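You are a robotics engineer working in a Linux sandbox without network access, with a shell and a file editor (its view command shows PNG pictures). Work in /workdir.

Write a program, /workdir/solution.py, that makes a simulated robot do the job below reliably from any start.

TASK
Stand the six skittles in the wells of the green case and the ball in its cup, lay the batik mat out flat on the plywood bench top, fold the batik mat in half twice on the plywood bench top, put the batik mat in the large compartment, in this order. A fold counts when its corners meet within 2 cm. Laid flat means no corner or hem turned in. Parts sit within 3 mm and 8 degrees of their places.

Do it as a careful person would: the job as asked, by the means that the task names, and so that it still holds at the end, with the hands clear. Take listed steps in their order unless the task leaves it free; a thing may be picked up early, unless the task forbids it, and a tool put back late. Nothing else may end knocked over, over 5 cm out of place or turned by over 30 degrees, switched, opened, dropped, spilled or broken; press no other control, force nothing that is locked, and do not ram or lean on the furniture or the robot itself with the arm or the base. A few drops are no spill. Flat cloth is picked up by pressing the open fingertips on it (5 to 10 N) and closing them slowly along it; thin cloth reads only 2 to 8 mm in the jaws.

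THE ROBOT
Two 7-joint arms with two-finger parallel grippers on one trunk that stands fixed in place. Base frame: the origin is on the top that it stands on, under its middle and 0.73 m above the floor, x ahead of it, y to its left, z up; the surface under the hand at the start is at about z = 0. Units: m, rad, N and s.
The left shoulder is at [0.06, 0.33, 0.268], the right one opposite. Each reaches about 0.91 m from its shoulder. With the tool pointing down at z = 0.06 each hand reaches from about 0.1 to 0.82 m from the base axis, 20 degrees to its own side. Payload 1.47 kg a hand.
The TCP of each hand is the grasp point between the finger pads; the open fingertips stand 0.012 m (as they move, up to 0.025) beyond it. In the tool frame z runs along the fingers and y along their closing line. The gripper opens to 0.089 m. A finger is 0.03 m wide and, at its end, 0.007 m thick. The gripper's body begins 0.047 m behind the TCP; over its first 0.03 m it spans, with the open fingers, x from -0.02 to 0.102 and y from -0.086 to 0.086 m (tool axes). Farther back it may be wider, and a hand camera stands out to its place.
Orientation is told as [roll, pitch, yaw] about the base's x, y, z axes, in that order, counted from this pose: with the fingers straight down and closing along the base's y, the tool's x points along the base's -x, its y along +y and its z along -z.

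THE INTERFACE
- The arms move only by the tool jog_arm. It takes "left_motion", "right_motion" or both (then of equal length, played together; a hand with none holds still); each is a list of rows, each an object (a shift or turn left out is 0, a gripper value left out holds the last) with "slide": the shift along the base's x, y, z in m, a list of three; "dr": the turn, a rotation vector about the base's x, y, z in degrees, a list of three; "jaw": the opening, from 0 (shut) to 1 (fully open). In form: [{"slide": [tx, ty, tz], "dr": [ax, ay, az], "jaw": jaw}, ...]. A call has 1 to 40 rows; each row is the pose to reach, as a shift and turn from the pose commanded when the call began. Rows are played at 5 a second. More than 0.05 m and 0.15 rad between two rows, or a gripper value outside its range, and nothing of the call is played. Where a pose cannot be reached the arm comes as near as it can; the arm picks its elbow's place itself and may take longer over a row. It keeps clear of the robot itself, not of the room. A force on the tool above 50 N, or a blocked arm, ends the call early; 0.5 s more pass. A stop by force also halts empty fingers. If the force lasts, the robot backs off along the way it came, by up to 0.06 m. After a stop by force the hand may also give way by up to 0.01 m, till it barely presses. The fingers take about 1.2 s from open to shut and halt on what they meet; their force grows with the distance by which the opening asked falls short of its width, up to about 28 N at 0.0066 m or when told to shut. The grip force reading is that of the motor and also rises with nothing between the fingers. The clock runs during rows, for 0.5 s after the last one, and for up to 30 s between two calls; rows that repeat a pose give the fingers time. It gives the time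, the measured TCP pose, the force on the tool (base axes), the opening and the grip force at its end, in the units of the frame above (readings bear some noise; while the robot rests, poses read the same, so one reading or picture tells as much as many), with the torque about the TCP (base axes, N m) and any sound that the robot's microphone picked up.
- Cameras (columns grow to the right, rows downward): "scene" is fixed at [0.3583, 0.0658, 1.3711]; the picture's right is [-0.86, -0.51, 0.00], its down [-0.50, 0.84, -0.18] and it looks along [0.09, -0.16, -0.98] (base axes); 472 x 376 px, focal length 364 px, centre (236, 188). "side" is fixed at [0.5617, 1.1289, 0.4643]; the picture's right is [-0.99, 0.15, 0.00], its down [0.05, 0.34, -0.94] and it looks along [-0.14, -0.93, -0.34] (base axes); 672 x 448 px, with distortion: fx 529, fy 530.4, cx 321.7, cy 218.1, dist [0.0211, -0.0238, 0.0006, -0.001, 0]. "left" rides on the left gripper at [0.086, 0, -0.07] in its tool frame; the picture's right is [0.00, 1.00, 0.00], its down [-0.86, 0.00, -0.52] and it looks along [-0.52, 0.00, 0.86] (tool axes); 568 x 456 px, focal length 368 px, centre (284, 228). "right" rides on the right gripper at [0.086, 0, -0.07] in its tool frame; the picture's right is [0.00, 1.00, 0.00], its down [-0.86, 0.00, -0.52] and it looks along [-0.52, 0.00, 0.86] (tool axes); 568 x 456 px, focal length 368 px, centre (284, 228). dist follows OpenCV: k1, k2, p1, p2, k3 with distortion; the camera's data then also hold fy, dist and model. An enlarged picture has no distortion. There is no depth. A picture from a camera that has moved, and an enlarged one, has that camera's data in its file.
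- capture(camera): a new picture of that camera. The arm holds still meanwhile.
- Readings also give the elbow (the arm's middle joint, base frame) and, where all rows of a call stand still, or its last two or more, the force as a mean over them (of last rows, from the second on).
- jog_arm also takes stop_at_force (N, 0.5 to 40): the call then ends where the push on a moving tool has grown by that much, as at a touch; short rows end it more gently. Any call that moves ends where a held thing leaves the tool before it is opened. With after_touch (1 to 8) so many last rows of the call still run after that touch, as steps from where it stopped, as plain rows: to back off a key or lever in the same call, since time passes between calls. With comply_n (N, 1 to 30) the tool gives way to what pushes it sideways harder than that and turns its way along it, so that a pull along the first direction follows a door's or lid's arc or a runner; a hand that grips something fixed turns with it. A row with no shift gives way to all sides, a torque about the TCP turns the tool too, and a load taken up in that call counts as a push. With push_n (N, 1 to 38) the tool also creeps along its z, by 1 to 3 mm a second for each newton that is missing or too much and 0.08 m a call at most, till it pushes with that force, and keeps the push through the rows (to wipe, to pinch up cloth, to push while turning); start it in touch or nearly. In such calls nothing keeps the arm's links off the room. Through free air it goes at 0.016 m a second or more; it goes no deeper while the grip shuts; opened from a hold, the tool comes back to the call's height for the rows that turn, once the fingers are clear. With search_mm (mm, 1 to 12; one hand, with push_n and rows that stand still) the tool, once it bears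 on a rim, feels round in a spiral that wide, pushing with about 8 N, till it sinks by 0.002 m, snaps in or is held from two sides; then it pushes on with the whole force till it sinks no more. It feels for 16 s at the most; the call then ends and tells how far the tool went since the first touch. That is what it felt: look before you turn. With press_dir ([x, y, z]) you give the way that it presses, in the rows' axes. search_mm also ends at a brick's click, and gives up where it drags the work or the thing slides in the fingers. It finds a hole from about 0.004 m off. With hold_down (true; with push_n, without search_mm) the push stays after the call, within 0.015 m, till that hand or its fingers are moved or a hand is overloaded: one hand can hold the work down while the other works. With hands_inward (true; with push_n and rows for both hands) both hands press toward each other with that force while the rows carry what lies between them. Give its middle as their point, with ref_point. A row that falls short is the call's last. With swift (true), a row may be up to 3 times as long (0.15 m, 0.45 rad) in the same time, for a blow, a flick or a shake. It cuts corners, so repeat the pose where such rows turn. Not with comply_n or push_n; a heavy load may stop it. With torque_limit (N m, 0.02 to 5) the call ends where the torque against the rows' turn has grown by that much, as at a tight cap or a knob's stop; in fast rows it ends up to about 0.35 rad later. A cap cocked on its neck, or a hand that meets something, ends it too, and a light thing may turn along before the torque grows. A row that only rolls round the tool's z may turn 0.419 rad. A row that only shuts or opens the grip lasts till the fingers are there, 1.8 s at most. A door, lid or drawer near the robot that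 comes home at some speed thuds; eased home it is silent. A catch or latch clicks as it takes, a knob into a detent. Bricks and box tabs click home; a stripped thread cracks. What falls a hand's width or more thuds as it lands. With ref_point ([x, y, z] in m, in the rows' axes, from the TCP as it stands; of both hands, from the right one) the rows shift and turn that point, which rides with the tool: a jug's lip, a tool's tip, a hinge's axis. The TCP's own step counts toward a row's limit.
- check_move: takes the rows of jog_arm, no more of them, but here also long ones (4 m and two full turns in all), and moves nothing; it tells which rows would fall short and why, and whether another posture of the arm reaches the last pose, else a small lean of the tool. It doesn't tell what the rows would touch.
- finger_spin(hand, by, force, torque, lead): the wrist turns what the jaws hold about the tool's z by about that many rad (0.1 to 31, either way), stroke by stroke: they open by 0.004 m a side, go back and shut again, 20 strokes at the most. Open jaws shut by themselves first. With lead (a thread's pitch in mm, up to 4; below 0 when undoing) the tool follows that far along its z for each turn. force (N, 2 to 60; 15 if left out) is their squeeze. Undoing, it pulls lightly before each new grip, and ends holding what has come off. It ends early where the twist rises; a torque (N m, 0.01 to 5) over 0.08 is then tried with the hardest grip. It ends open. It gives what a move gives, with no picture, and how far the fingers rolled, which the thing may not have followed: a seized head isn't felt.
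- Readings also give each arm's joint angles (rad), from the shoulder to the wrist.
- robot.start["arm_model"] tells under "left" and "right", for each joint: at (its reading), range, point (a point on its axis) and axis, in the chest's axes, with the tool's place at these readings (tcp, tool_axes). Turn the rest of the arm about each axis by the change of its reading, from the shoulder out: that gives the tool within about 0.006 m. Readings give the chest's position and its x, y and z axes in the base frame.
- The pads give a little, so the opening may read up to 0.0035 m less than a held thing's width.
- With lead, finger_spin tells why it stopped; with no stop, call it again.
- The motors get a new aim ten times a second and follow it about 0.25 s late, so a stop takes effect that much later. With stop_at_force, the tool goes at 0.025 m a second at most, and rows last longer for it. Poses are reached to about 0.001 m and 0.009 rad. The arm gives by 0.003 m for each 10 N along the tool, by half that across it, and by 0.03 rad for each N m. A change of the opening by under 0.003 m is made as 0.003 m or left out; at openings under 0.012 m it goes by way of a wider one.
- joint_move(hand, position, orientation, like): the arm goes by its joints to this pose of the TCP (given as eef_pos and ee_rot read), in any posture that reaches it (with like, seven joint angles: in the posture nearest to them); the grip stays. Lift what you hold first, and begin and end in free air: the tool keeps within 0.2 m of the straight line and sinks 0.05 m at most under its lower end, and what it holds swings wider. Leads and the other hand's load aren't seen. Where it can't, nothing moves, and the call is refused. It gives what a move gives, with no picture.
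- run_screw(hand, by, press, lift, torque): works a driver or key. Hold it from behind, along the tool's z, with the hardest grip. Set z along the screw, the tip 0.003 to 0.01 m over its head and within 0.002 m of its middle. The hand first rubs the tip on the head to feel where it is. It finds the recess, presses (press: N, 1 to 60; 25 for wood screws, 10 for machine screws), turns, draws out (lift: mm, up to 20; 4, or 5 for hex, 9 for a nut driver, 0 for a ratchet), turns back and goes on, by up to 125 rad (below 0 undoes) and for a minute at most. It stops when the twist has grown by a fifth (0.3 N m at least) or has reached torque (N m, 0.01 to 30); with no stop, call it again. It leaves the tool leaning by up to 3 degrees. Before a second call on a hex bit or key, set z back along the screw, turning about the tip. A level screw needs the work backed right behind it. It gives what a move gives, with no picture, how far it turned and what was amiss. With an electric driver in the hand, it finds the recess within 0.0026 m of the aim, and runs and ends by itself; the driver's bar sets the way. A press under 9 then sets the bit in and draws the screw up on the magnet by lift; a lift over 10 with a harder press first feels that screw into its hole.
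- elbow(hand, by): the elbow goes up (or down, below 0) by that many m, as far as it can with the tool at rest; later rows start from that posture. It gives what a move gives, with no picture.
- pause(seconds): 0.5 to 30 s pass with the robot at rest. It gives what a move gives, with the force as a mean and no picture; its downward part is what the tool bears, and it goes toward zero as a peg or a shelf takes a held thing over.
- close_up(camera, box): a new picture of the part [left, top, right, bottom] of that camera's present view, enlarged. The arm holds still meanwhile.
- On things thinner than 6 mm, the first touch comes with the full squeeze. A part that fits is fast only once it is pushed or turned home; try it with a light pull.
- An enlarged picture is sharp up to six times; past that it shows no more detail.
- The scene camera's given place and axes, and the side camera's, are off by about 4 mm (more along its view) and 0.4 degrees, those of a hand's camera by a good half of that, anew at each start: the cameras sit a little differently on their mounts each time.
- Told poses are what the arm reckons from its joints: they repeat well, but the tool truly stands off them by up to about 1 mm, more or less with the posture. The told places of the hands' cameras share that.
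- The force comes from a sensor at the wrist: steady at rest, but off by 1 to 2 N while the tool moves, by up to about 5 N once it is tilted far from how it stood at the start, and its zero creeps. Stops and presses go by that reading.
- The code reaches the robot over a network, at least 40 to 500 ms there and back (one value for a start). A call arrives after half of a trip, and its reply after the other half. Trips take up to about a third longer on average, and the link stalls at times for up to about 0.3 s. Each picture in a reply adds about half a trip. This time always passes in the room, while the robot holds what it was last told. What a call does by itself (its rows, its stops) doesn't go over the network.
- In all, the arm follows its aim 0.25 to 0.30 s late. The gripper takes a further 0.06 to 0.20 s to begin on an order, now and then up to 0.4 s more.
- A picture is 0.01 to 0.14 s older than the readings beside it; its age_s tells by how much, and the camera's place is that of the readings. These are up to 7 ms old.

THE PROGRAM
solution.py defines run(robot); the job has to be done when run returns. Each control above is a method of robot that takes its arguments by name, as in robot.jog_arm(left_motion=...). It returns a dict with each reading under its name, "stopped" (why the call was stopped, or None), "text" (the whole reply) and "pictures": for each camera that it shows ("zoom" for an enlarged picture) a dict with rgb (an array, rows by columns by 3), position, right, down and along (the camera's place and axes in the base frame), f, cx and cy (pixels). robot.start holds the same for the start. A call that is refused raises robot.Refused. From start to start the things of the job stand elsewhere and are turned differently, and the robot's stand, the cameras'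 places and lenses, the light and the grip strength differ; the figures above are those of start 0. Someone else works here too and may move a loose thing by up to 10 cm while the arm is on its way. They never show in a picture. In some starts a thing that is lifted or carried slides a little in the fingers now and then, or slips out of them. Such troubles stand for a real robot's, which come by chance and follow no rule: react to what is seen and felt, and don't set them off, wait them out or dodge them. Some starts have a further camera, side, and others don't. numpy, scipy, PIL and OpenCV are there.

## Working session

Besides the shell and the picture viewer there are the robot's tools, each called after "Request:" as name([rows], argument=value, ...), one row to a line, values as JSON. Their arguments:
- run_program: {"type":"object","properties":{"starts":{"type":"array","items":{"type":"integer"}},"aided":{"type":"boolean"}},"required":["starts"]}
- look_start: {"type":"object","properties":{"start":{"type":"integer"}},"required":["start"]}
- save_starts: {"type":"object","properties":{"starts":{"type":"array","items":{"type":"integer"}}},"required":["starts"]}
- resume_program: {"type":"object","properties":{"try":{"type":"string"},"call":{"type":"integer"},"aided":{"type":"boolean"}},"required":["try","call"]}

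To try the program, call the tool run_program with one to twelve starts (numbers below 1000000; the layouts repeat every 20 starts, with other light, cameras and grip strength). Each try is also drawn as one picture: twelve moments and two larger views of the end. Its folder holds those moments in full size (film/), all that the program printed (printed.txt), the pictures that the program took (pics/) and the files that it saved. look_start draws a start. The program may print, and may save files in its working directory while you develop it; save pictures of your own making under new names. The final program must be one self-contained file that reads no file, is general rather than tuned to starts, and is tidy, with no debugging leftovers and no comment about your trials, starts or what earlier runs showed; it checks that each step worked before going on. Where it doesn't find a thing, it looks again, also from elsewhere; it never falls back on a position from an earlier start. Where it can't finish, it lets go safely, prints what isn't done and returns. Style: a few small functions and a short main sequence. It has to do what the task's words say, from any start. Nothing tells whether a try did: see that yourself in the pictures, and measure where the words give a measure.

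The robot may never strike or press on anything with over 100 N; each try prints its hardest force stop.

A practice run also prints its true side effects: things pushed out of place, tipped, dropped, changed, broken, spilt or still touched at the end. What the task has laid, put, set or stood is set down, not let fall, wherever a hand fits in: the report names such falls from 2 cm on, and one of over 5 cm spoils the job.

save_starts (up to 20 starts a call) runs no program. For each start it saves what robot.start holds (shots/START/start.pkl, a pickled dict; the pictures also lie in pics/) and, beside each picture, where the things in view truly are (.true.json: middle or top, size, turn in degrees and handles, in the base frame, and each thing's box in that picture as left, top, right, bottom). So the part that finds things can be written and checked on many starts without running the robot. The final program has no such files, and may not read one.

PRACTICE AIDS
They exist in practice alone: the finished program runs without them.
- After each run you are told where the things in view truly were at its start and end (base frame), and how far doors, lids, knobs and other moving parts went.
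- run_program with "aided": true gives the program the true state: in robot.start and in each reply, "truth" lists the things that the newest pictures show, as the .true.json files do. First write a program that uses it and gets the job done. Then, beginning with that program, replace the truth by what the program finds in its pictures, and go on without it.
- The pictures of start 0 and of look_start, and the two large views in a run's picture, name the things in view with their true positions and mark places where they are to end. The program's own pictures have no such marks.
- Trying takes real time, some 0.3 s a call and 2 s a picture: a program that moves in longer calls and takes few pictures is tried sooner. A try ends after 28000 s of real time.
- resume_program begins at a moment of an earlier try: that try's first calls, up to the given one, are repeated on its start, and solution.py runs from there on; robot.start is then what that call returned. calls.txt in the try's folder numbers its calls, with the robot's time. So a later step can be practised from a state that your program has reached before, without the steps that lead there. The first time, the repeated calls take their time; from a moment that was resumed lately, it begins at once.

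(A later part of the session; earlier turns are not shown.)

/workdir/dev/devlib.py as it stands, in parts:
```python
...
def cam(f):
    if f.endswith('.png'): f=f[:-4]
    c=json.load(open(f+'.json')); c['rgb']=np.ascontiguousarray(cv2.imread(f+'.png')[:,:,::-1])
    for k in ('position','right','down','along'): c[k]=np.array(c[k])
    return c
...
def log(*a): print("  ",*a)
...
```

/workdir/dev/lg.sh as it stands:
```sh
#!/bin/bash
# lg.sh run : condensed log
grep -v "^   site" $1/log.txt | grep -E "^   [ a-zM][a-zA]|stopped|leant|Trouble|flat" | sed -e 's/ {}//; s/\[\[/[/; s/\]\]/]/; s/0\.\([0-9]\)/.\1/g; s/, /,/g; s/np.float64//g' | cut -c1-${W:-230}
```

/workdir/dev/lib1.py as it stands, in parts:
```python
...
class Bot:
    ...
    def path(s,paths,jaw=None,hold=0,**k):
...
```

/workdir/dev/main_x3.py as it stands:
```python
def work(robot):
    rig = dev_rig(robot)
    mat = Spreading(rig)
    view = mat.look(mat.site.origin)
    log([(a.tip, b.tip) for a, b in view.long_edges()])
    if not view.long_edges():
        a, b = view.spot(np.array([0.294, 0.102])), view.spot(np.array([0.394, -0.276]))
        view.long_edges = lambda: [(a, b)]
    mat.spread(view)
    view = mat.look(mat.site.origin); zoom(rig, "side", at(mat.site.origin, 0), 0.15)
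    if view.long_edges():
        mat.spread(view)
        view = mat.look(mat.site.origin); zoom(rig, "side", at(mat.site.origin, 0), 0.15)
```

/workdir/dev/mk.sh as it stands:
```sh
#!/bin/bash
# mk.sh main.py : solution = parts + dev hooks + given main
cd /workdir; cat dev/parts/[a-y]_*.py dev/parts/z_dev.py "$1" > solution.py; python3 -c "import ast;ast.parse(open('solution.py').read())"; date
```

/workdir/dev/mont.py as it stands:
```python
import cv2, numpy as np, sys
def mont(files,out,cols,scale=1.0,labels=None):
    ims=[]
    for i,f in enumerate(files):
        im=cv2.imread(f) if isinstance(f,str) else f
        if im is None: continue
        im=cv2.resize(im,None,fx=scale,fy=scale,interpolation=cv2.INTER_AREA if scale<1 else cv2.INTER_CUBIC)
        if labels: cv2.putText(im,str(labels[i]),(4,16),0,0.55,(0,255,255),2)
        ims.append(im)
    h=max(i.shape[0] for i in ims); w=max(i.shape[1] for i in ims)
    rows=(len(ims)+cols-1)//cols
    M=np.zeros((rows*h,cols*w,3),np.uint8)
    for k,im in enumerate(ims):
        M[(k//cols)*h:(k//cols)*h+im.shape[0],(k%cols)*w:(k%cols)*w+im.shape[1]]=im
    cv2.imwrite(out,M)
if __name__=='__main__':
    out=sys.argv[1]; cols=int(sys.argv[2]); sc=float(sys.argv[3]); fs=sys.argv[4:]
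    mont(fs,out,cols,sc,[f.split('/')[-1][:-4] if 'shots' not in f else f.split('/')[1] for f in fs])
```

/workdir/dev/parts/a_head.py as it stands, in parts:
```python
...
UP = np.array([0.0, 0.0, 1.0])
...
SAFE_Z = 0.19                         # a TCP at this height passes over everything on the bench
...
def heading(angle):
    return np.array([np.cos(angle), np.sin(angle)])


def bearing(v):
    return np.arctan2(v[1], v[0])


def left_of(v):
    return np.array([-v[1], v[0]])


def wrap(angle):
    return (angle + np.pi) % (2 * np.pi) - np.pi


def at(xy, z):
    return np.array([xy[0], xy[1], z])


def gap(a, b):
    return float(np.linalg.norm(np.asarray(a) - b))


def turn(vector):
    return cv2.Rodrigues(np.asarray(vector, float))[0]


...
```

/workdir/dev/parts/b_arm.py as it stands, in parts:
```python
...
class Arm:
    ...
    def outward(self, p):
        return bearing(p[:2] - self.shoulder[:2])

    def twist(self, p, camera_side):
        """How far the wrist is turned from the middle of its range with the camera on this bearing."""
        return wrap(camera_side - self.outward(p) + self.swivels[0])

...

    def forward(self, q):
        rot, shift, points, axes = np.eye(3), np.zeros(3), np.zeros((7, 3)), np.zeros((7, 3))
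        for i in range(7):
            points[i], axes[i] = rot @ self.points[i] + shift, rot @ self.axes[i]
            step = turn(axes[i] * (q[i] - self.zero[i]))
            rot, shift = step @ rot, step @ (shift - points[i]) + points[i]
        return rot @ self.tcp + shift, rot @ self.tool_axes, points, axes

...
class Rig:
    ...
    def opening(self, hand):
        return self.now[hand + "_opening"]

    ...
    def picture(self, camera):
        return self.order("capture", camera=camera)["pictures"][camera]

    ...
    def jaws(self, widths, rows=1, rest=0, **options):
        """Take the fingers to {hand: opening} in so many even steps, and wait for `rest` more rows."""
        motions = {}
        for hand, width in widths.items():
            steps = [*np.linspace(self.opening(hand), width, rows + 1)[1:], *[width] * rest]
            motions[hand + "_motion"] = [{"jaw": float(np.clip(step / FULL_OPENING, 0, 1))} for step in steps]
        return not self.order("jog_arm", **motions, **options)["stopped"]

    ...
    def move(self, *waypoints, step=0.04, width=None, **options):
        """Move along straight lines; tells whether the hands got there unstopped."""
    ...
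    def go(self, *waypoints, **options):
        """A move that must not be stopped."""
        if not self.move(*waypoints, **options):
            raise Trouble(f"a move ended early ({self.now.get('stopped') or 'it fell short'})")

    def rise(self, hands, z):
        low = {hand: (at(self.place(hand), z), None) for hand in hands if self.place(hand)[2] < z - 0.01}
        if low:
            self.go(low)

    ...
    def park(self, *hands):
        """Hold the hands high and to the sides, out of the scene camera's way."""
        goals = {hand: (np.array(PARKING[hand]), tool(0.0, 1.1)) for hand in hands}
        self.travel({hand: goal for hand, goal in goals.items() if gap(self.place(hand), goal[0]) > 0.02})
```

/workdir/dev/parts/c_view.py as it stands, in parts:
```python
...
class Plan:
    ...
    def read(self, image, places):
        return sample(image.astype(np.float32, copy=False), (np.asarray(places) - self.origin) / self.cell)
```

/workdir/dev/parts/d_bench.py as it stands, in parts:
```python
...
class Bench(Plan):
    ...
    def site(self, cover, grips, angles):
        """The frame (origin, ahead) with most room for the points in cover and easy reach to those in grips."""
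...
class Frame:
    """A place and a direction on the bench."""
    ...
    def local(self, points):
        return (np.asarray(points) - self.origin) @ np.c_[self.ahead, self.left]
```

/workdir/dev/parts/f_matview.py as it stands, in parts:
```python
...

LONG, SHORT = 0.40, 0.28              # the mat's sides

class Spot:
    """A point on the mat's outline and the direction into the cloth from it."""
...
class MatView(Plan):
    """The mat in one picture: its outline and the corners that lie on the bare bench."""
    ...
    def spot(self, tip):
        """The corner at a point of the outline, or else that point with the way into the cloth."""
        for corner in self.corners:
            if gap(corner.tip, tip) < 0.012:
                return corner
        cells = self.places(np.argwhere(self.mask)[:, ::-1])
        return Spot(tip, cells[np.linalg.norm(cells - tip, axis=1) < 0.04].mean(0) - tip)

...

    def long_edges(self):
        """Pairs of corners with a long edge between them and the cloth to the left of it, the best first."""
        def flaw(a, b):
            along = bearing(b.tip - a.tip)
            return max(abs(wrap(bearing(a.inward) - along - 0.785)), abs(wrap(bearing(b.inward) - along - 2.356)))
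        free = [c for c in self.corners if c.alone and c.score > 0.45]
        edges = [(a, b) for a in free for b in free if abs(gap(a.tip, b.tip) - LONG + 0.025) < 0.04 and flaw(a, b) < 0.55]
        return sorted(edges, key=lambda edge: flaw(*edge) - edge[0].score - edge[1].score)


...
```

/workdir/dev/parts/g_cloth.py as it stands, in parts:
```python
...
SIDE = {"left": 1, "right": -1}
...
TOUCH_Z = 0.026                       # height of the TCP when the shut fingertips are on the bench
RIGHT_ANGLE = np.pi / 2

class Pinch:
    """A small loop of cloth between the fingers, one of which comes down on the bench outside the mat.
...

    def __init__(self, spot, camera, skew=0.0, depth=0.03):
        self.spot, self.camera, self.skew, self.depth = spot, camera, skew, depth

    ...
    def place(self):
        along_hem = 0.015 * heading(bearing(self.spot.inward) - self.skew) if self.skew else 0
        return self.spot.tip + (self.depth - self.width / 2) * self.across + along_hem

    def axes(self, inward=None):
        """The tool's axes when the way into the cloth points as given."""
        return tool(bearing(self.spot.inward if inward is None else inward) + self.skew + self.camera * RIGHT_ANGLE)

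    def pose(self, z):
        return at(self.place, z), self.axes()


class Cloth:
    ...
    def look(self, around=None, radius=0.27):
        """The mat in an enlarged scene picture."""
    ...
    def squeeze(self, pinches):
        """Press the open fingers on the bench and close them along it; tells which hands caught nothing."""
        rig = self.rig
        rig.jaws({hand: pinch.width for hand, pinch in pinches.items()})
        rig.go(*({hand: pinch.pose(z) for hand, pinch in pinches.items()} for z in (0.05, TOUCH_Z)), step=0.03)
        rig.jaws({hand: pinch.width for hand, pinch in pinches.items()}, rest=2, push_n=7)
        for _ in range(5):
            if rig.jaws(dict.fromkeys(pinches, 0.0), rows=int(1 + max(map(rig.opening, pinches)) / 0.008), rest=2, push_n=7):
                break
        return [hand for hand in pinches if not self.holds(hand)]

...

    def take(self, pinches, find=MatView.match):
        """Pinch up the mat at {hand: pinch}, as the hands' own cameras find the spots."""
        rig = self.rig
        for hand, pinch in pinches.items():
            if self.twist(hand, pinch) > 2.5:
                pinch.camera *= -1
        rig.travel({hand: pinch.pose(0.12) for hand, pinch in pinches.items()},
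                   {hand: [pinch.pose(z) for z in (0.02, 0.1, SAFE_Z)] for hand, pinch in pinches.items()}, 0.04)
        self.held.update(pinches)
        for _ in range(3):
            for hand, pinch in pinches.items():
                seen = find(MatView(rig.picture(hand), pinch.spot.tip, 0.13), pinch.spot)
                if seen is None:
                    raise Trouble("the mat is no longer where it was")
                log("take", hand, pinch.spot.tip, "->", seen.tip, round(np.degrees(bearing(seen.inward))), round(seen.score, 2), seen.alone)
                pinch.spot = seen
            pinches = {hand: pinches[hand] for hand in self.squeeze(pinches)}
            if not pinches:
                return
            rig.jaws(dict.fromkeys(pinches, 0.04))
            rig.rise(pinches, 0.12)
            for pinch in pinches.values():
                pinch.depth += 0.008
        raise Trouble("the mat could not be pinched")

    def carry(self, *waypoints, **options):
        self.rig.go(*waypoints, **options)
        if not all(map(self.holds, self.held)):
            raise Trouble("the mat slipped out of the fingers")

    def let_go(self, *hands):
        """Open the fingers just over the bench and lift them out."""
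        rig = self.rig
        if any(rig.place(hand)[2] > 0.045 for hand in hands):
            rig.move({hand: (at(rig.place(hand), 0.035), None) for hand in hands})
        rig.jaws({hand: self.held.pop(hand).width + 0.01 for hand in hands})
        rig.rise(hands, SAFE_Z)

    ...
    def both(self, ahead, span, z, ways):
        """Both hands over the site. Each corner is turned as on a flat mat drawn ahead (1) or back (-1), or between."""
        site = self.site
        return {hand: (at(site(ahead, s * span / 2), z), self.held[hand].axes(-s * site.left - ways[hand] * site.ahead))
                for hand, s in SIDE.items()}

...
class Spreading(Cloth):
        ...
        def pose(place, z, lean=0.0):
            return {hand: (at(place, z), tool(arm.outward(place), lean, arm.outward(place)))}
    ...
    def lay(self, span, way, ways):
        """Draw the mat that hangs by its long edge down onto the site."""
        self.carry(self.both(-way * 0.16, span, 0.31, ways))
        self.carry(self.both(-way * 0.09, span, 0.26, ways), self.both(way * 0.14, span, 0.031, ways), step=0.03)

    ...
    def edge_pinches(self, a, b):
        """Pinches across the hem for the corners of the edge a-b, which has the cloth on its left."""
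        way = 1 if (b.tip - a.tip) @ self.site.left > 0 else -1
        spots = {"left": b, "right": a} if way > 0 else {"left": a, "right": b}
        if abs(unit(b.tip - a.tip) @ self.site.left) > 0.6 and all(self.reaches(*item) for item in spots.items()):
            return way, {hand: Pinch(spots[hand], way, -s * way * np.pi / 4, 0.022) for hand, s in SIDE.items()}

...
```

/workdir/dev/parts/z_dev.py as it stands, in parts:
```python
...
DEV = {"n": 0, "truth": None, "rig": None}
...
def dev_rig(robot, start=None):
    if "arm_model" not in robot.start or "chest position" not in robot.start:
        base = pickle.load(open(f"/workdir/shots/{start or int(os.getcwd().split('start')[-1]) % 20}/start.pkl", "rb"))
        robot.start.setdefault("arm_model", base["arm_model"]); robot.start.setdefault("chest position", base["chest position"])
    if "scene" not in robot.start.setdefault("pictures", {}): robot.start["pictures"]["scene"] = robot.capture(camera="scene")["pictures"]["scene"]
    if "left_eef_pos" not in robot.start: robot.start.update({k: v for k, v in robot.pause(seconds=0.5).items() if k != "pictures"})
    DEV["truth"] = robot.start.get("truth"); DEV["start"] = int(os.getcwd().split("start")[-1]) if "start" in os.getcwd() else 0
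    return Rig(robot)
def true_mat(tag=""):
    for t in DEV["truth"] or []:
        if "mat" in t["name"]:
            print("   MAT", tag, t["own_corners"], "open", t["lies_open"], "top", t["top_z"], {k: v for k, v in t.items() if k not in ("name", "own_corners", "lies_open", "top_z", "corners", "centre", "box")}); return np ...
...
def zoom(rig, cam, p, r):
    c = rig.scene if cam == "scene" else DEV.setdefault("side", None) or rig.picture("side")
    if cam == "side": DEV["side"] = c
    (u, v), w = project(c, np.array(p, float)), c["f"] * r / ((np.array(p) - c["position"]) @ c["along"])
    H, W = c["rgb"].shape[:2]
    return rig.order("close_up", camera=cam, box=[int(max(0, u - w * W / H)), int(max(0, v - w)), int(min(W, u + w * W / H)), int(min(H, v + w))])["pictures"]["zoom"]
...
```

View /workdir/dev/m1.png

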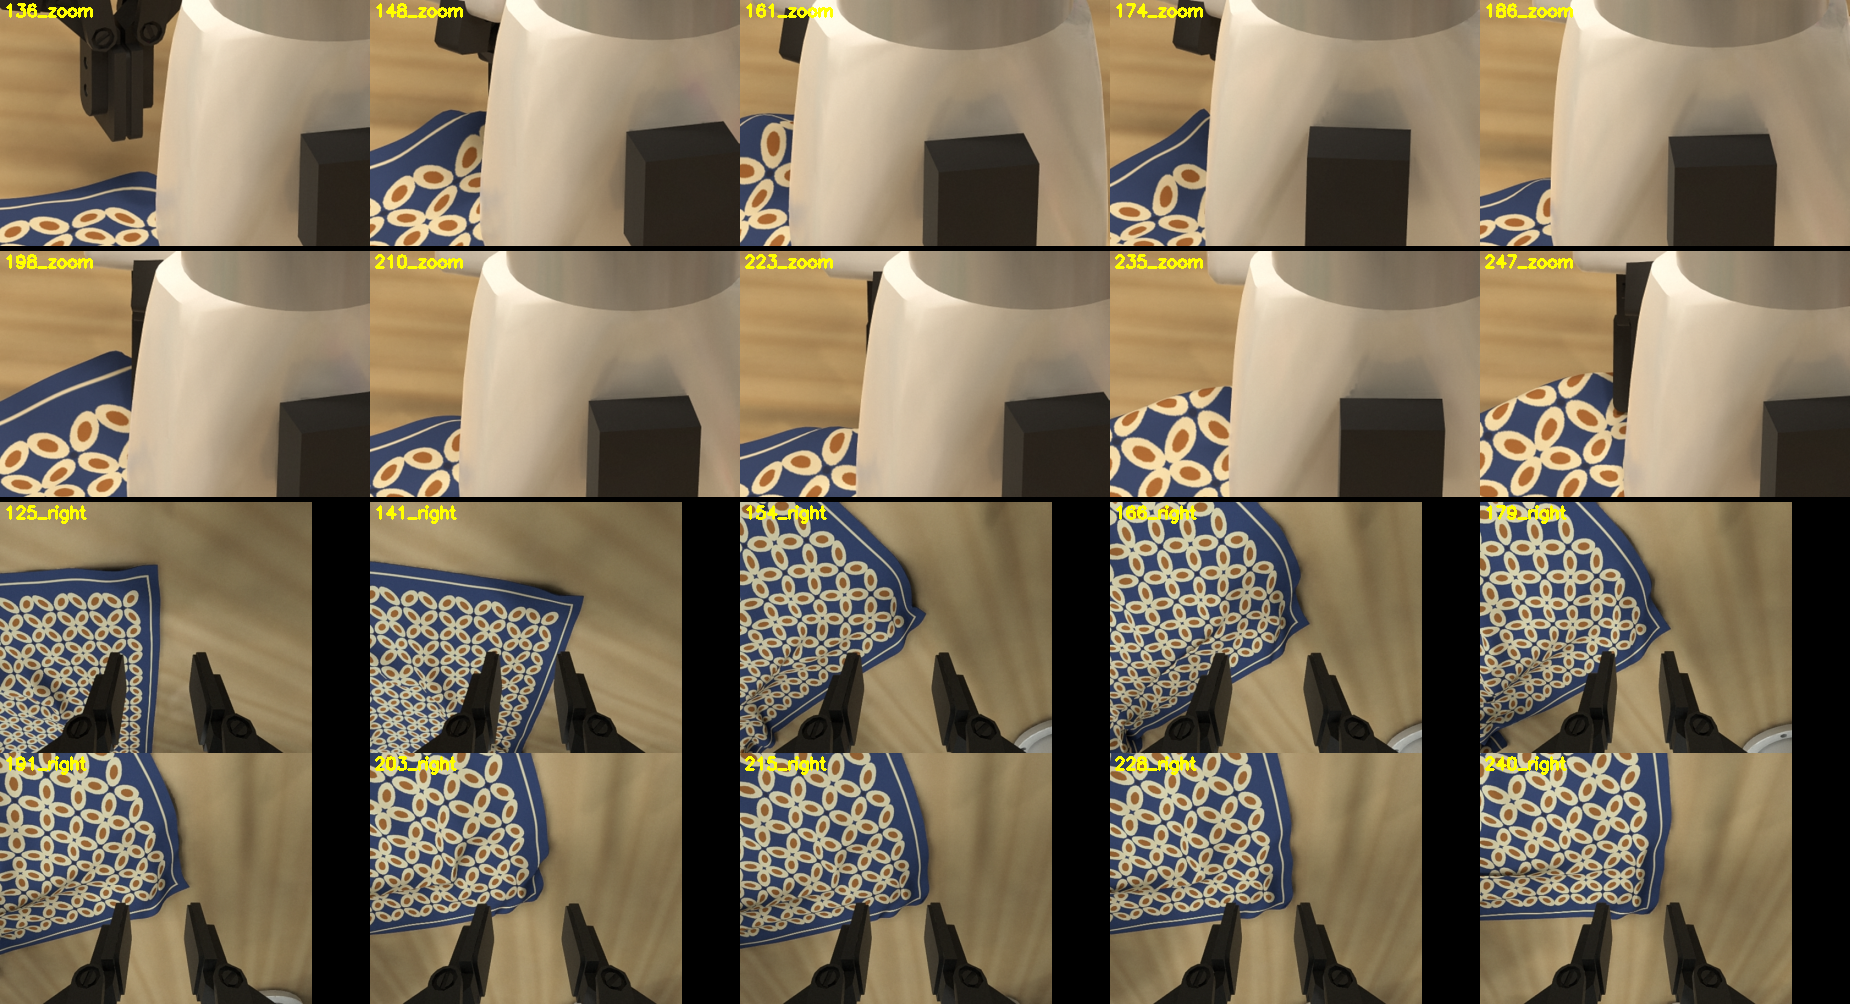

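```bash
cd /workdir && python3 - <<'E'
p='/workdir/dev/parts/g_cloth.py'; s=open(p).read()
old=s[s.index('        rig.jaws({hand: pinch.width for hand, pinch in pinches.items()})\n'):s.index('    def take(self')]
s=s.replace(old,'''        widths = {hand: pinch.width for hand, pinch in pinches.items()}
        rig.go(*({hand: pinch.pose(z) for hand, pinch in pinches.items()} for z in (0.055, TOUCH_Z + 0.002)),
               step=0.03, width=max(widths.values()))
        rig.jaws(widths, rest=2, push_n=7)
        for _ in range(5):
            if rig.jaws(dict.fromkeys(pinches, 0.0), rows=int(1 + max(map(rig.opening, pinches)) / 0.006), rest=2, push_n=7):
                break
        rig.move({hand: (at(rig.place(hand), 0.045), None) for hand in pinches})
        return [hand for hand in pinches if not self.holds(hand, 0.0014)]

    def holds(self, hand, least=0.0007):
        return least < self.rig.opening(hand) < 0.02

''')
s=s.replace('''        for _ in range(3):
            for hand, pinch in pinches.items():''','''        for _ in range(5):
            for hand, pinch in pinches.items():''')
s=s.replace("pinch.depth += 0.008","pinch.depth += 0.004").replace("np.pi / 4, 0.022)","np.pi / 4, 0.026)").replace("depth=0.03)","depth=0.034)")
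open(p,'w').write(s)
E
dev/mk.sh dev/main_x3.py
```

```text
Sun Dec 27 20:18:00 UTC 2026
```

Request:
resume_program(try="009_start11", call=93, aided=true)

```text
start 11: the program ran to its end; ended at 296 s after 52 calls; force stops 0; side effects: none; picture: runs/015_start11/film.png
truly, at the start (base frame, m): green game case middle [0.716, 0.14, 0.012], turned 112.0 degrees; red ball middle [0.631, 0.219, 0.02], turned 112.0 degrees; wooden skittle middle [0.745, 0.055, 0.041], turned 112.0 degrees; wooden skittle middle [0.715, 0.116, 0.041], turned 112.0 degrees; wooden skittle middle [0.694, 0.181, 0.041], turned 112.0 degrees; wooden skittle middle [0.659, 0.026, 0.041], turned 112.0 degrees; wooden skittle middle [0.639, 0.091, 0.041], turned 112.0 degrees; wooden skittle middle [0.609, 0.152, 0.041], turned 112.0 degrees; batik mat middle [0.422, 0.143, 0.022], its own corners [[0.476, 0.079, 0.001], [0.336, 0.08, 0.002], [0.38, 0.086, 0.047], [0.533, 0.174, 0.022]], 20% lying open; plywood bench top top [0.546, -0.058, 0.0], turned -180.0 degrees; large compartment top [0.671, 0.122, 0.004], turned 112.0 degrees
truly, at the end (base frame, m): green game case middle [0.716, 0.14, 0.012], turned 112.0 degrees; red ball middle [0.631, 0.219, 0.02], turned 112.0 degrees; wooden skittle middle [0.745, 0.055, 0.041], turned 112.0 degrees; wooden skittle middle [0.715, 0.116, 0.041], turned 112.0 degrees; wooden skittle middle [0.694, 0.181, 0.041], turned 112.0 degrees; wooden skittle middle [0.659, 0.026, 0.041], turned 112.0 degrees; wooden skittle middle [0.639, 0.091, 0.041], turned 112.0 degrees; wooden skittle middle [0.609, 0.152, 0.041], turned 112.0 degrees; batik mat middle [0.424, -0.063, 0.002], its own corners [[0.642, -0.183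, 0.002], [0.462, 0.187, 0.007], [0.2, 0.052, 0.001], [0.392, -0.313, 0.009]], 98% lying open; plywood bench top top [0.546, -0.058, 0.0], turned -180.0 degrees; large compartment top [0.671, 0.122, 0.004], turned 112.0 degrees
None
```

```bash
cd /workdir && R=$(ls -d runs/* | tail -1); W=200 dev/lg.sh $R; grep -E "^#" $R/log.txt | grep -E "o[0-9]\.[0-9] " | grep -E "\.04[0-9]\]" | cut -c1-170;  python3 dev/mont.py dev/m1.png 3 1 $(ls $R/pics/*zoom.png | tail -5); tail -1 $R/calls.txt
```

```text
    area .0880 whole True [([.402,-.277],74,1.0,True),([.299,.098],-85,1.0,True)]
   MAT  [.646,-.154,.023],[.486,.172,.001],[.294,.102,.002],[.394,-.276,.002] open .74 top .038
   take left [.299 .098] -> [.293 .103] -86 1.0 True
   take right [ .402 -.277] -> [ .394 -.275] 78 1.0 True
   take left [.293 .103] -> [.286 .09 ] -90 .67 False
#22 t244.2 jog_a L [.329 .115 .27 ] r[  0   0 115] F[.5,-1.9,-.3] o1.6 c.24 s-.1 R [ .491 -.235  .269] r[  0   0 115] F[-1.2,2.3,.1] o1.1 c.09 s.8 stopped in row 2 (left hand): the force on the tool c
   span .38556498803703637
   MAT  [.561,-.186,.003],[.368,.153,.001],[.338,.058,.24],[.497,-.246,.247] open .25 top .264
   MAT laid [.614,-.169,.006],[.415,.192,.005],[.216,-.005,.003],[.368,-.302,.009] open .91 top .025
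    area .1099 whole True [([.618,-.172],161,1.0,True),([.421,.186],-103,1.0,True),([.365,-.303],74,1.0,True)]
   MAT  [.614,-.169,.006],[.415,.192,.005],[.222,-.008,.001],[.357,-.302,.007] open .92 top .027
   take left [.421 .186] -> [.414 .192] -104 1.0 True
   take right [ .618 -.172] -> [ .609 -.166] 163 1.0 True
#43 t28.8 jog_a L [.328 .117 .27 ] r[  0   0 115] F[.5,-1.6,-.4] o1.6 c.23 s-.1 R [ .493 -.237  .269] r[  0   0 115] F[-.7,2.1,-.2] o2.4 c.12 s.6 stopped in row 1 (left hand): the force on the tool ch
   span .39056579471325953
   MAT  [.501,-.254,.244],[.323,.128,.256],[.324,.011,.003],[.444,-.286,.005] open .24 top .257
   MAT laid [.628,-.191,.005],[.451,.183,.016],[.2,.052,.001],[.392,-.313,.01] open .96 top .019
    area .1180 whole True [([.468,.181],-109,1.0,True),([.208,.048],-18,1.0,True),([.401,-.315],76,1.0,True)]
   MAT  [.642,-.183,.002],[.462,.187,.007],[.2,.052,.001],[.392,-.313,.009] open .98 top .015
#12 t224.2 jog_a L [0.289 0.087 0.042] r[ 0  0 49] F[-0.6, 0.2, -0.3] o0.8 c0.21 s-0.0 R [ 0.394 -0.257  0.042] r[  0   0 123] F[-0.2, 0.5, -0.2] o1.6 c0.06 s0.7
#19 t237.7 jog_a L [0.282 0.073 0.041] r[ 1  0 45] F[-0.3, 0.1, 0.1] o1.6 c0.21 s-0.0
#40 t275.8 jog_a L [0.414 0.174 0.041] r[  0   0 121] F[-0.6, 0.3, -0.4] o1.6 c0.24 s0.0 R [ 0.595 -0.157  0.041] r[  0   0 118] F[0.0, 0.1, 0.2] o2.4 c0.19 s0.7
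145 296.0 s close_up
```

View /workdir/dev/m1.png

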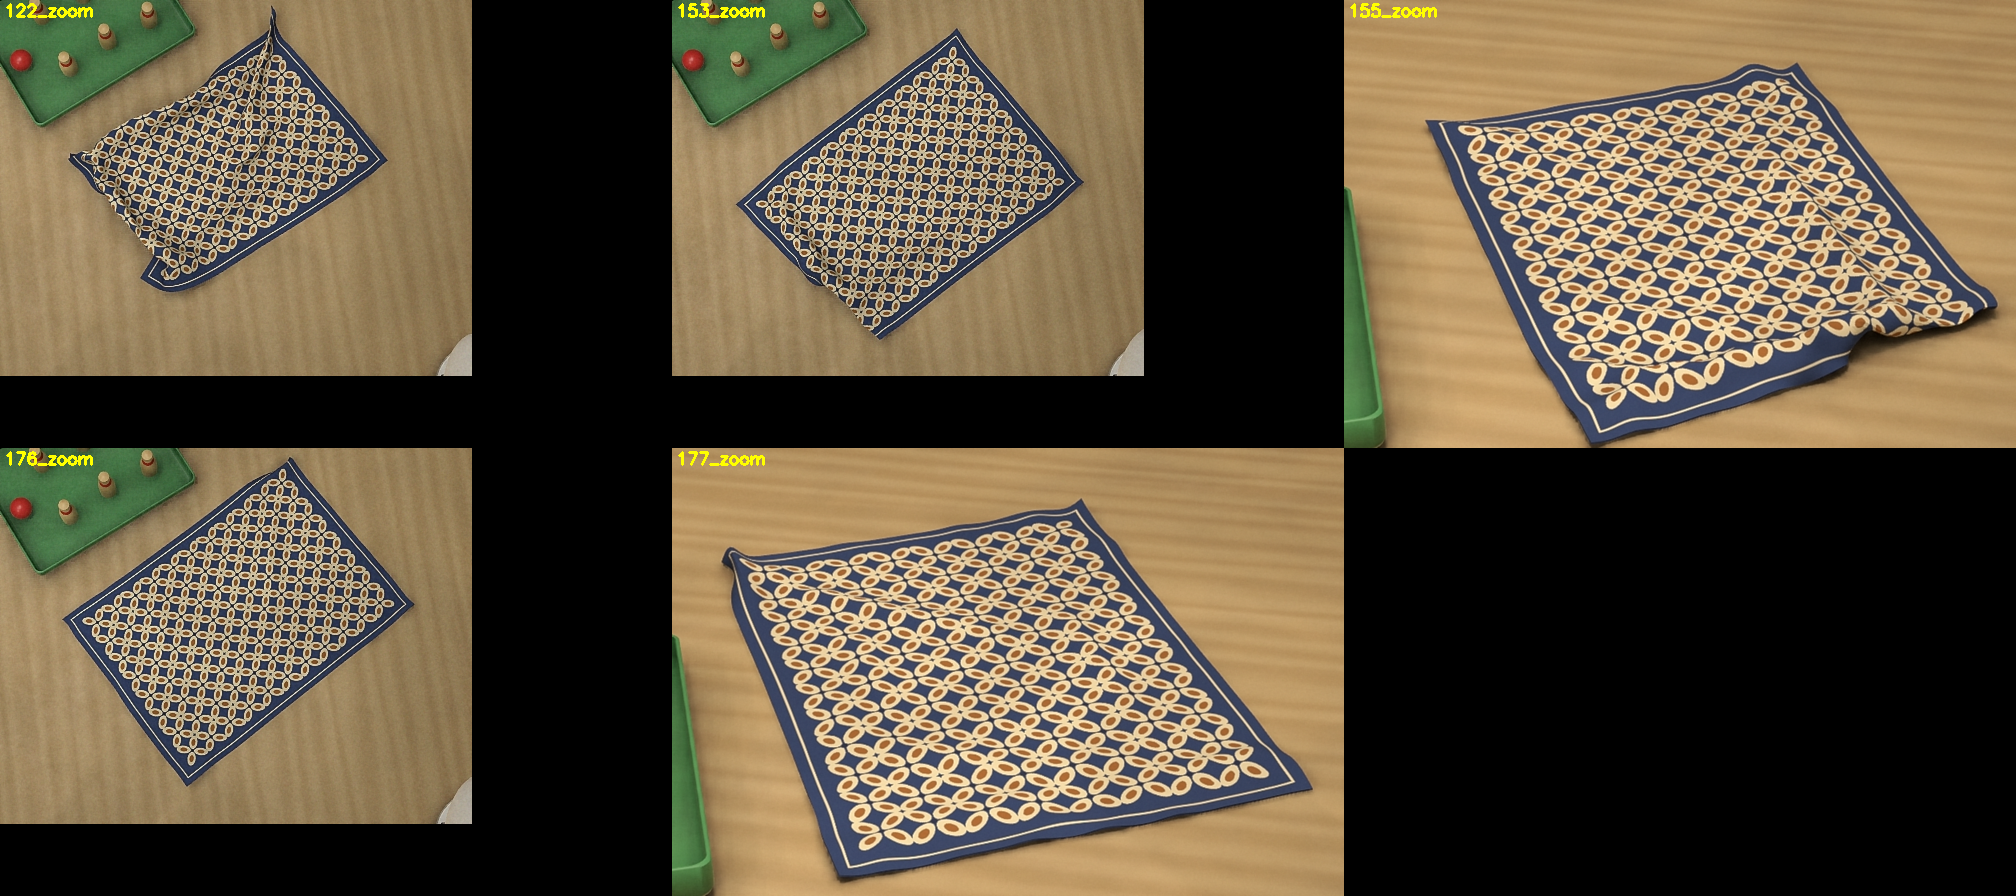

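```bash
cd /workdir && python3 - <<'E'
p='/workdir/dev/parts/f_matview.py'; s=open(p).read()
s=s.replace("LONG, SHORT = 0.40, 0.28 ","LONG, SHORT = 0.41, 0.295")
s=s.replace('''    def long_edges(self):''','''    def rectangle(self):
        """The tightest rectangle round the mat: a frame with its long sides running left, and its half sides."""
        middle, sides, angle = cv2.minAreaRect(np.float32(self.outline * 1000))
        frame = Frame(np.array(middle) / 1000, heading(np.radians(angle + 90 * (sides[0] > sides[1]))))
        return frame, np.sort(sides) / 2000

    def shortfall(self):
        """How far the outline stays inside its rectangle, at most: at the corners and along the sides."""
        frame, half = self.rectangle()
        outline = frame.local(self.outline)
        corners = max(np.linalg.norm(outline - half * (i, j), axis=1).min() for i in (-1, 1) for j in (-1, 1))
        return corners, (half - abs(outline)).min(1).max()

    def long_edges(self):''')
open(p,'w').write(s)
p='/workdir/dev/parts/b_arm.py'; s=open(p).read()
s=s.replace('''    def forward(self, q):''','''    def leaning(self, place, axes):
        """A pose with the tool leaning outward as far as the arm needs to reach it."""
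        for lean in np.radians(np.arange(0, 61, 3)):
            leant = turn(at(-lean * left_of(heading(self.outward(place))), 0)) @ axes
            if gap(place - 0.25 * leant[:, 2], self.shoulder) < 0.705:
                break
        return place, leant

    def forward(self, q):''')
open(p,'w').write(s)
p='/workdir/dev/parts/g_cloth.py'; s=open(p).read()
s=s.replace("self.both(way * 0.14, span, 0.031, ways)","self.both(way * 0.135, span, 0.04, ways)")
open(p,'w').write(s)
E
cat > dev/parts/h_fold.py <<'E'


class Folding(Spreading):
    """Folding the flat mat and putting it away."""

    def sides(self, view):
        """The mat's rectangle, with ahead as near as can be to that of the site."""
        frame, half = view.rectangle()
        return Frame(frame.origin, frame.ahead * np.sign(frame.ahead @ self.site.ahead)), half

    def turn_over(self, pinches, targets, find):
        """Take the mat at {hand: pinch} and lay those spots over onto {hand: spot}."""
        rig = self.rig
        guessed = {hand: pinch.spot.tip for hand, pinch in pinches.items()}
        self.take(pinches, find)
        targets = {hand: Spot(targets[hand].tip + pinch.spot.tip - guessed[hand], targets[hand].inward) for hand, pinch in pinches.items()}
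        starts = {hand: rig.place(hand)[:2] for hand in pinches}

        def arc(*stations):
            waypoints = [{} for _ in stations]
            for hand, pinch in pinches.items():
                end = Pinch(targets[hand], -pinch.camera, -pinch.skew)
                end = (end.place + (LANDING * pinch.depth - end.depth + end.width / 2) * end.across, end.axes())
                for waypoint, (share, height) in zip(waypoints, stations):
                    waypoint[hand] = (at(starts[hand] + share * (end[0] - starts[hand]), 0.033 + height * gap(end[0], starts[hand])), end[1])
            return waypoints

        self.carry(*arc((0.2, 0.24), (0.5, 0.47), (0.72, 0.38)), step=0.025)
        for hand, target in targets.items():
            seen = find(MatView(rig.picture(hand), target.tip, 0.13), target)
            log("target", hand, target.tip, "->", seen and seen.tip, seen and np.degrees(wrap(bearing(seen.inward) - bearing(target.inward))))
            if seen is not None:
                targets[hand] = Spot(seen.tip, target.inward)
        self.carry(*arc((0.9, 0.22), (1.0, 0.05), (1.0, 0.0)), step=0.02)
        true_mat("held"); zoom(rig, "side", at(rig.place("right"), 0.03), 0.08)
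        rig.jaws(dict.fromkeys(pinches, 0.02))
        rig.go({hand: (rig.place(hand) + at(0.04 * pinch.across, 0.004), None) for hand, pinch in pinches.items()}, step=0.01)
        self.held.clear()
        rig.rise(pinches, SAFE_Z)
        rig.park(*pinches)

    def fold_lengthwise(self, view):
        """Lay one long edge onto the other."""
        frame, (short, long) = self.sides(view)
        def corner(ahead, left):
            return Spot(frame(ahead * short, left * long), -ahead * frame.ahead - left * frame.left)
        def flaws(way):
            return -sum(view.spot(corner(way, s).tip).score for s in (1, -1))
        way = min((1, -1), key=flaws)
        self.turn_over({hand: Pinch(corner(way, s), way, -s * way * np.pi / 4, 0.026) for hand, s in SIDE.items()},
                       {hand: corner(-way, s) for hand, s in SIDE.items()}, MatView.match)

    def fold_across(self, view):
        """Lay the right end of the folded mat onto its left end."""
        frame, (_, long) = self.sides(view)
        self.turn_over({"right": Pinch(Spot(frame(0, -long), frame.left), -1)},
                       {"right": Spot(frame(0, long), -frame.left)}, MatView.match_side)

    def put_away(self, view, place):
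        """Take the folded mat by its last crease and lay it along the frame `place`."""
        rig, arm = self.rig, self.rig.arms["left"]
        frame, (_, long) = view.rectangle()
        inward = frame.left * np.sign(frame.left @ self.site.left)
        pinch = Pinch(Spot(frame.origin - long * inward, inward), -1, depth=0.04)
        self.take({"left": pinch}, MatView.match_side)
        drawn = place.ahead * np.sign(place.ahead @ (arm.shoulder[:2] - place.origin))
        pinch.camera = min((1, -1), key=lambda c: abs(arm.twist(place.origin, bearing(-drawn) + c * RIGHT_ANGLE)))
        def over(along, z):
            return {"left": arm.leaning(at(place.origin + along * drawn, z), pinch.axes(-drawn))}
        self.carry({"left": (at(frame.origin + 0.06 * inward, 0.2), None)}, {"left": (at(frame.origin + 0.06 * inward, 0.32), None)})
        zoom(rig, "side", rig.place("left") - 0.1 * UP, 0.15); true_mat("hanging")
        self.carry(over(-long - 0.01, 0.32), over(-long - 0.01, 2 * long + 0.005))
        self.carry(over(-long + 0.04, 2 * long - 0.035), over(long - 0.03, 0.045), step=0.025)
        self.let_go("left")
        rig.park("left")
E
sed -i 's/^RIGHT_ANGLE = np.pi \/ 2/RIGHT_ANGLE = np.pi \/ 2\nLANDING = 0.8/' dev/parts/g_cloth.py
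cat >> dev/parts/z_dev.py <<'E'
def true_compartment():
    t = [t for t in DEV["all"].values() if "compartment" in t["name"]][0]
    return Frame(t["top"][:2], heading(np.radians(t["turn"] if "turn" in t else t["turned"])))
def shape(view, tag):
    f, half = view.rectangle(); c = true_mat(tag)
    log(tag, "sides", 2 * half, "area %.4f" % view.area, "short", np.round(view.shortfall(), 4), "corner gaps", None if c is None else np.sort([gap(a, b) for a in c for b in c])[4::2].round(3))
E
python3 - <<'E'
import sys; sys.path.insert(0,'/workdir/dev')
from devlib import *
import json
print([t for t in json.load(open('/workdir/shots/11/pics/000_scene.true.json')) if 'compart' in t['name']] if isinstance(json.load(open('/workdir/shots/11/pics/000_scene.true.json')),list) else json.load(open('/workdir/shots/11/pics/000_scene.true.json')))
for f in ('153','176'):
    v=MatView(cam(f'/workdir/runs/015_start11/pics/{f}_zoom'),(0.41,-0.06)); print(v.rectangle()[1]*2,v.area,v.shortfall())
E
```

```text
{'time_s': 0.0, 'things': [{'name': 'green game case', 'centre': [0.716, 0.14, 0.012], 'size': [0.27, 0.3, 0.024], 'yaw': 112.0, 'tilt': 0, 'foot_top_z': [0.0, 0.024], 'box': [148, 106, 236, 194]}, {'name': 'red ball', 'centre': [0.631, 0.219, 0.02], 'size': [0.032, 0.032, 0.032], 'yaw': 112.0, 'tilt': 0, 'foot_top_z': [0.004, 0.036], 'box': [172, 167, 180, 175]}, {'name': 'wooden skittle', 'centre': [0.745, 0.055, 0.041], 'size': [0.024, 0.024, 0.074], 'yaw': 112.0, 'tilt': 0, 'foot_top_z': [0.004, 0.078], 'box': [207, 133, 213, 143]}, {'name': 'wooden skittle', 'centre': [0.715, 0.116, 0.041], 'size': [0.024, 0.024, 0.074], 'yaw': 112.0, 'tilt': 0, 'foot_top_z': [0.004, 0.078], 'box': [194, 142, 200, 152]}, {'name': 'wooden skittle', 'centre': [0.694, 0.181, 0.041], 'size': [0.024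, 0.024, 0.074], 'yaw': 112.0, 'tilt': 0, 'foot_top_z': [0.004, 0.078], 'box': [179, 150, 186, 159]}, {'name': 'wooden skittle', 'centre': [0.659, 0.026, 0.041], 'size': [0.024, 0.024, 0.074], 'yaw': 112.0, 'tilt': 0, 'foot_top_z': [0.004, 0.078], 'box': [217, 151, 223, 160]}, {'name': 'wooden skittle', 'centre': [0.639, 0.091, 0.041], 'size': [0.024, 0.024, 0.074], 'yaw': 112.0, 'tilt': 0, 'foot_top_z': [0.004, 0.078], 'box': [203, 159, 209, 168]}, {'name': 'wooden skittle', 'centre': [0.609, 0.152, 0.041], 'size': [0.024, 0.024, 0.074], 'yaw': 112.0, 'tilt': 0, 'foot_top_z': [0.004, 0.078], 'box': [189, 168, 196, 177]}, {'name': 'batik mat', 'centre': [0.422, 0.143, 0.022], 'corners': [[0.311, 0.136, 0.003], [0.394, 0.051, 0.004], [0.533, 0.174, 0.022], [0.43, 0.24, 0.019]], 'top_z': 0.075, 'own_corners': [[0.476, 0.079, 0.001], [0.336, 0.08, 0.002], [0.38, 0.086, 0.047], [0.533, 0.174, 0.022]], 'lies_open': 0.2, 'box': [178, 192, 225, 243]}, {'name': 'plywood bench top', 'top': [0.546, -0.058, 0.0], 'size': [1.18, 0.86], 'yaw': -180.0}, {'name': 'large compartment', 'top': [0.671, 0.122, 0.004], 'size': [0.26, 0.194], 'yaw': 112.0}]}
[0.2899 0.409 ] 0.109858 (np.float64(0.04585161831859149), np.float64(0.040985544641129856))
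[0.2928 0.4137] 0.11796699999999999 (np.float64(0.011822610736343171), np.float64(0.013725980589517683))
```

```bash
cd /workdir && sed -i 's/LONG, SHORT = 0.41, 0.295/LONG, SHORT = 0.41, 0.29 /' dev/parts/f_matview.py && python3 - <<'E'
p='/workdir/dev/parts/z_dev.py'; s=open(p).read()
old=s[s.index('def true_compartment'):s.index('def shape')]
s=s.replace(old,'''def true_compartment():
    import json
    t = [t for t in json.load(open(f"/workdir/shots/{DEV['start'] % 20}/pics/000_scene.true.json"))["things"] if "compartment" in t["name"]][0]
    return Frame(t["top"][:2], heading(np.radians(t["yaw"])))
''')
open(p,'w').write(s)
E
cat > dev/main_x5.py <<'E'
def work(robot):
    rig = dev_rig(robot); DEV["start"] = 11
    mat = Folding(rig)
    view = mat.look(mat.site.origin); shape(view, "flat")
    mat.fold_lengthwise(view)
    view = mat.look(view.middle); shape(view, "fold1"); zoom(rig, "side", at(view.middle, 0), 0.12); log("call", DEV["n"])
    mat.fold_across(view)
    view = mat.look(view.middle); shape(view, "fold2"); zoom(rig, "side", at(view.middle, 0), 0.1); log("call", DEV["n"])
    mat.put_away(view, true_compartment())
    view = mat.look(true_compartment().origin, 0.18); shape(view, "packed"); zoom(rig, "side", at(view.middle, 0), 0.12)
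E
dev/mk.sh dev/main_x5.py
```

```text
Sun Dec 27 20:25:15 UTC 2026
```

Request:
resume_program(try="015_start11", call=145, aided=true)

```text
start 11: the program ran to its end; ended at 400 s after 58 calls; force stops 0; side effects: none; picture: runs/016_start11/film.png
truly, at the start (base frame, m): green game case middle [0.716, 0.14, 0.012], turned 112.0 degrees; red ball middle [0.631, 0.219, 0.02], turned 112.0 degrees; wooden skittle middle [0.745, 0.055, 0.041], turned 112.0 degrees; wooden skittle middle [0.715, 0.116, 0.041], turned 112.0 degrees; wooden skittle middle [0.694, 0.181, 0.041], turned 112.0 degrees; wooden skittle middle [0.659, 0.026, 0.041], turned 112.0 degrees; wooden skittle middle [0.639, 0.091, 0.041], turned 112.0 degrees; wooden skittle middle [0.609, 0.152, 0.041], turned 112.0 degrees; batik mat middle [0.422, 0.143, 0.022], its own corners [[0.476, 0.079, 0.001], [0.336, 0.08, 0.002], [0.38, 0.086, 0.047], [0.533, 0.174, 0.022]], 20% lying open; plywood bench top top [0.546, -0.058, 0.0], turned -180.0 degrees; large compartment top [0.671, 0.122, 0.004], turned 112.0 degrees
truly, at the end (base frame, m): green game case middle [0.716, 0.14, 0.012], turned 112.0 degrees; red ball middle [0.606, 0.221, 0.02], turned 38.0 degrees; wooden skittle middle [0.72, 0.098, 0.016], turned -139.0 degrees; wooden skittle middle [0.718, 0.163, 0.016], turned 166.0 degrees; wooden skittle middle [0.709, 0.235, 0.016], turned 177.0 degrees; wooden skittle middle [0.616, 0.059, 0.016], turned -135.0 degrees; wooden skittle middle [0.59, 0.105, 0.025], turned 90.0 degrees; wooden skittle middle [0.567, 0.178, 0.016], turned 48.0 degrees; batik mat middle [0.672, 0.127, 0.019], its own corners [[0.766, 0.085, 0.005], [0.708, 0.032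, 0.02], [0.77, 0.079, 0.025], [0.774, 0.059, 0.017]], 21% lying open; plywood bench top top [0.546, -0.058, 0.0], turned -180.0 degrees; large compartment top [0.671, 0.122, 0.004], turned 112.0 degrees
Trouble('a move ended early (it fell short)')
```

```bash
cd /workdir && R=$(ls -d runs/* | tail -1); W=200 dev/lg.sh $R | grep -v "^    area"; python3 dev/mont.py dev/m1.png 4 0.75 $(ls $R/pics/*zoom.png | tail -9) $(ls $R/pics/*right.png | tail -3); tail -1 $R/calls.txt
```

```text
   MAT  [.642,-.183,.002],[.462,.187,.007],[.2,.052,.001],[.392,-.313,.009] open .98 top .015
   MAT flat [.642,-.183,.002],[.462,.187,.007],[.2,.052,.001],[.392,-.313,.009] open .98 top .015
   flat sides [.293 .414] area .1180 short [.013 .014] corner gaps [.282 .295 .411 .412 .501 .505]
   take left [.207 .049] -> [.2   .053] -18 1.0 True
   take right [ .398 -.318] -> [ .391 -.31 ] 74 1.0 True
   target left [.46  .189] -> [.452 .184] -.2725146685296943
   target right [ .65  -.175] -> [ .633 -.181] 2.8507640232270504
   MAT held [.638,-.189,.001],[.452,.183,.009],[.437,.167,.008],[.612,-.187,.02] open .51 top .021
   MAT  [.638,-.188,.005],[.453,.184,.007],[.446,.182,.009],[.635,-.181,.004] open .51 top .015
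   MAT fold1 [.638,-.188,.005],[.453,.184,.007],[.446,.182,.009],[.635,-.181,.004] open .51 top .015
   fold1 sides [.148 .417] area .0591 short [.006 .007] corner gaps [.008 .008 .408 .409 .415 .417]
   call 26
   take right [ .582 -.222] -> [ .579 -.217] 116 .0 False
   target right [.389 .155] -> [.396 .141] .44505485191203714
   MAT held [.469,.116,.009],[.458,.176,.005],[.451,.174,.007],[.47,.123,.014] open .25 top .032
   MAT  [.434,.213,.013],[.451,.192,.003],[.443,.19,.003],[.435,.215,.01] open .27 top .02
   MAT fold2 [.434,.213,.013],[.451,.192,.003],[.443,.19,.003],[.435,.215,.01] open .27 top .02
   fold2 sides [.149 .217] area .0310 short [.006 .006] corner gaps [.004 .008 .027 .027 .029 .029]
   call 43
   take left [ .476 -.014] -> [ .473 -.007] 117 .0 False
   MAT hanging [.462,.189,.124],[.459,.139,.116],[.463,.146,.122],[.45,.181,.101] open .06 top .319
    try: note = work(robot)
    mat.put_away(view,true_compartment())
    self.let_go("left")
    rig.rise(hands,SAFE_Z)
    self.go(low)
    raise Trouble(f"a move ended early ({self.now.get('stopped') or 'it fell short'})")
<run_path>.Trouble: a move ended early (it fell short)
203 399.5 s jog_arm
```

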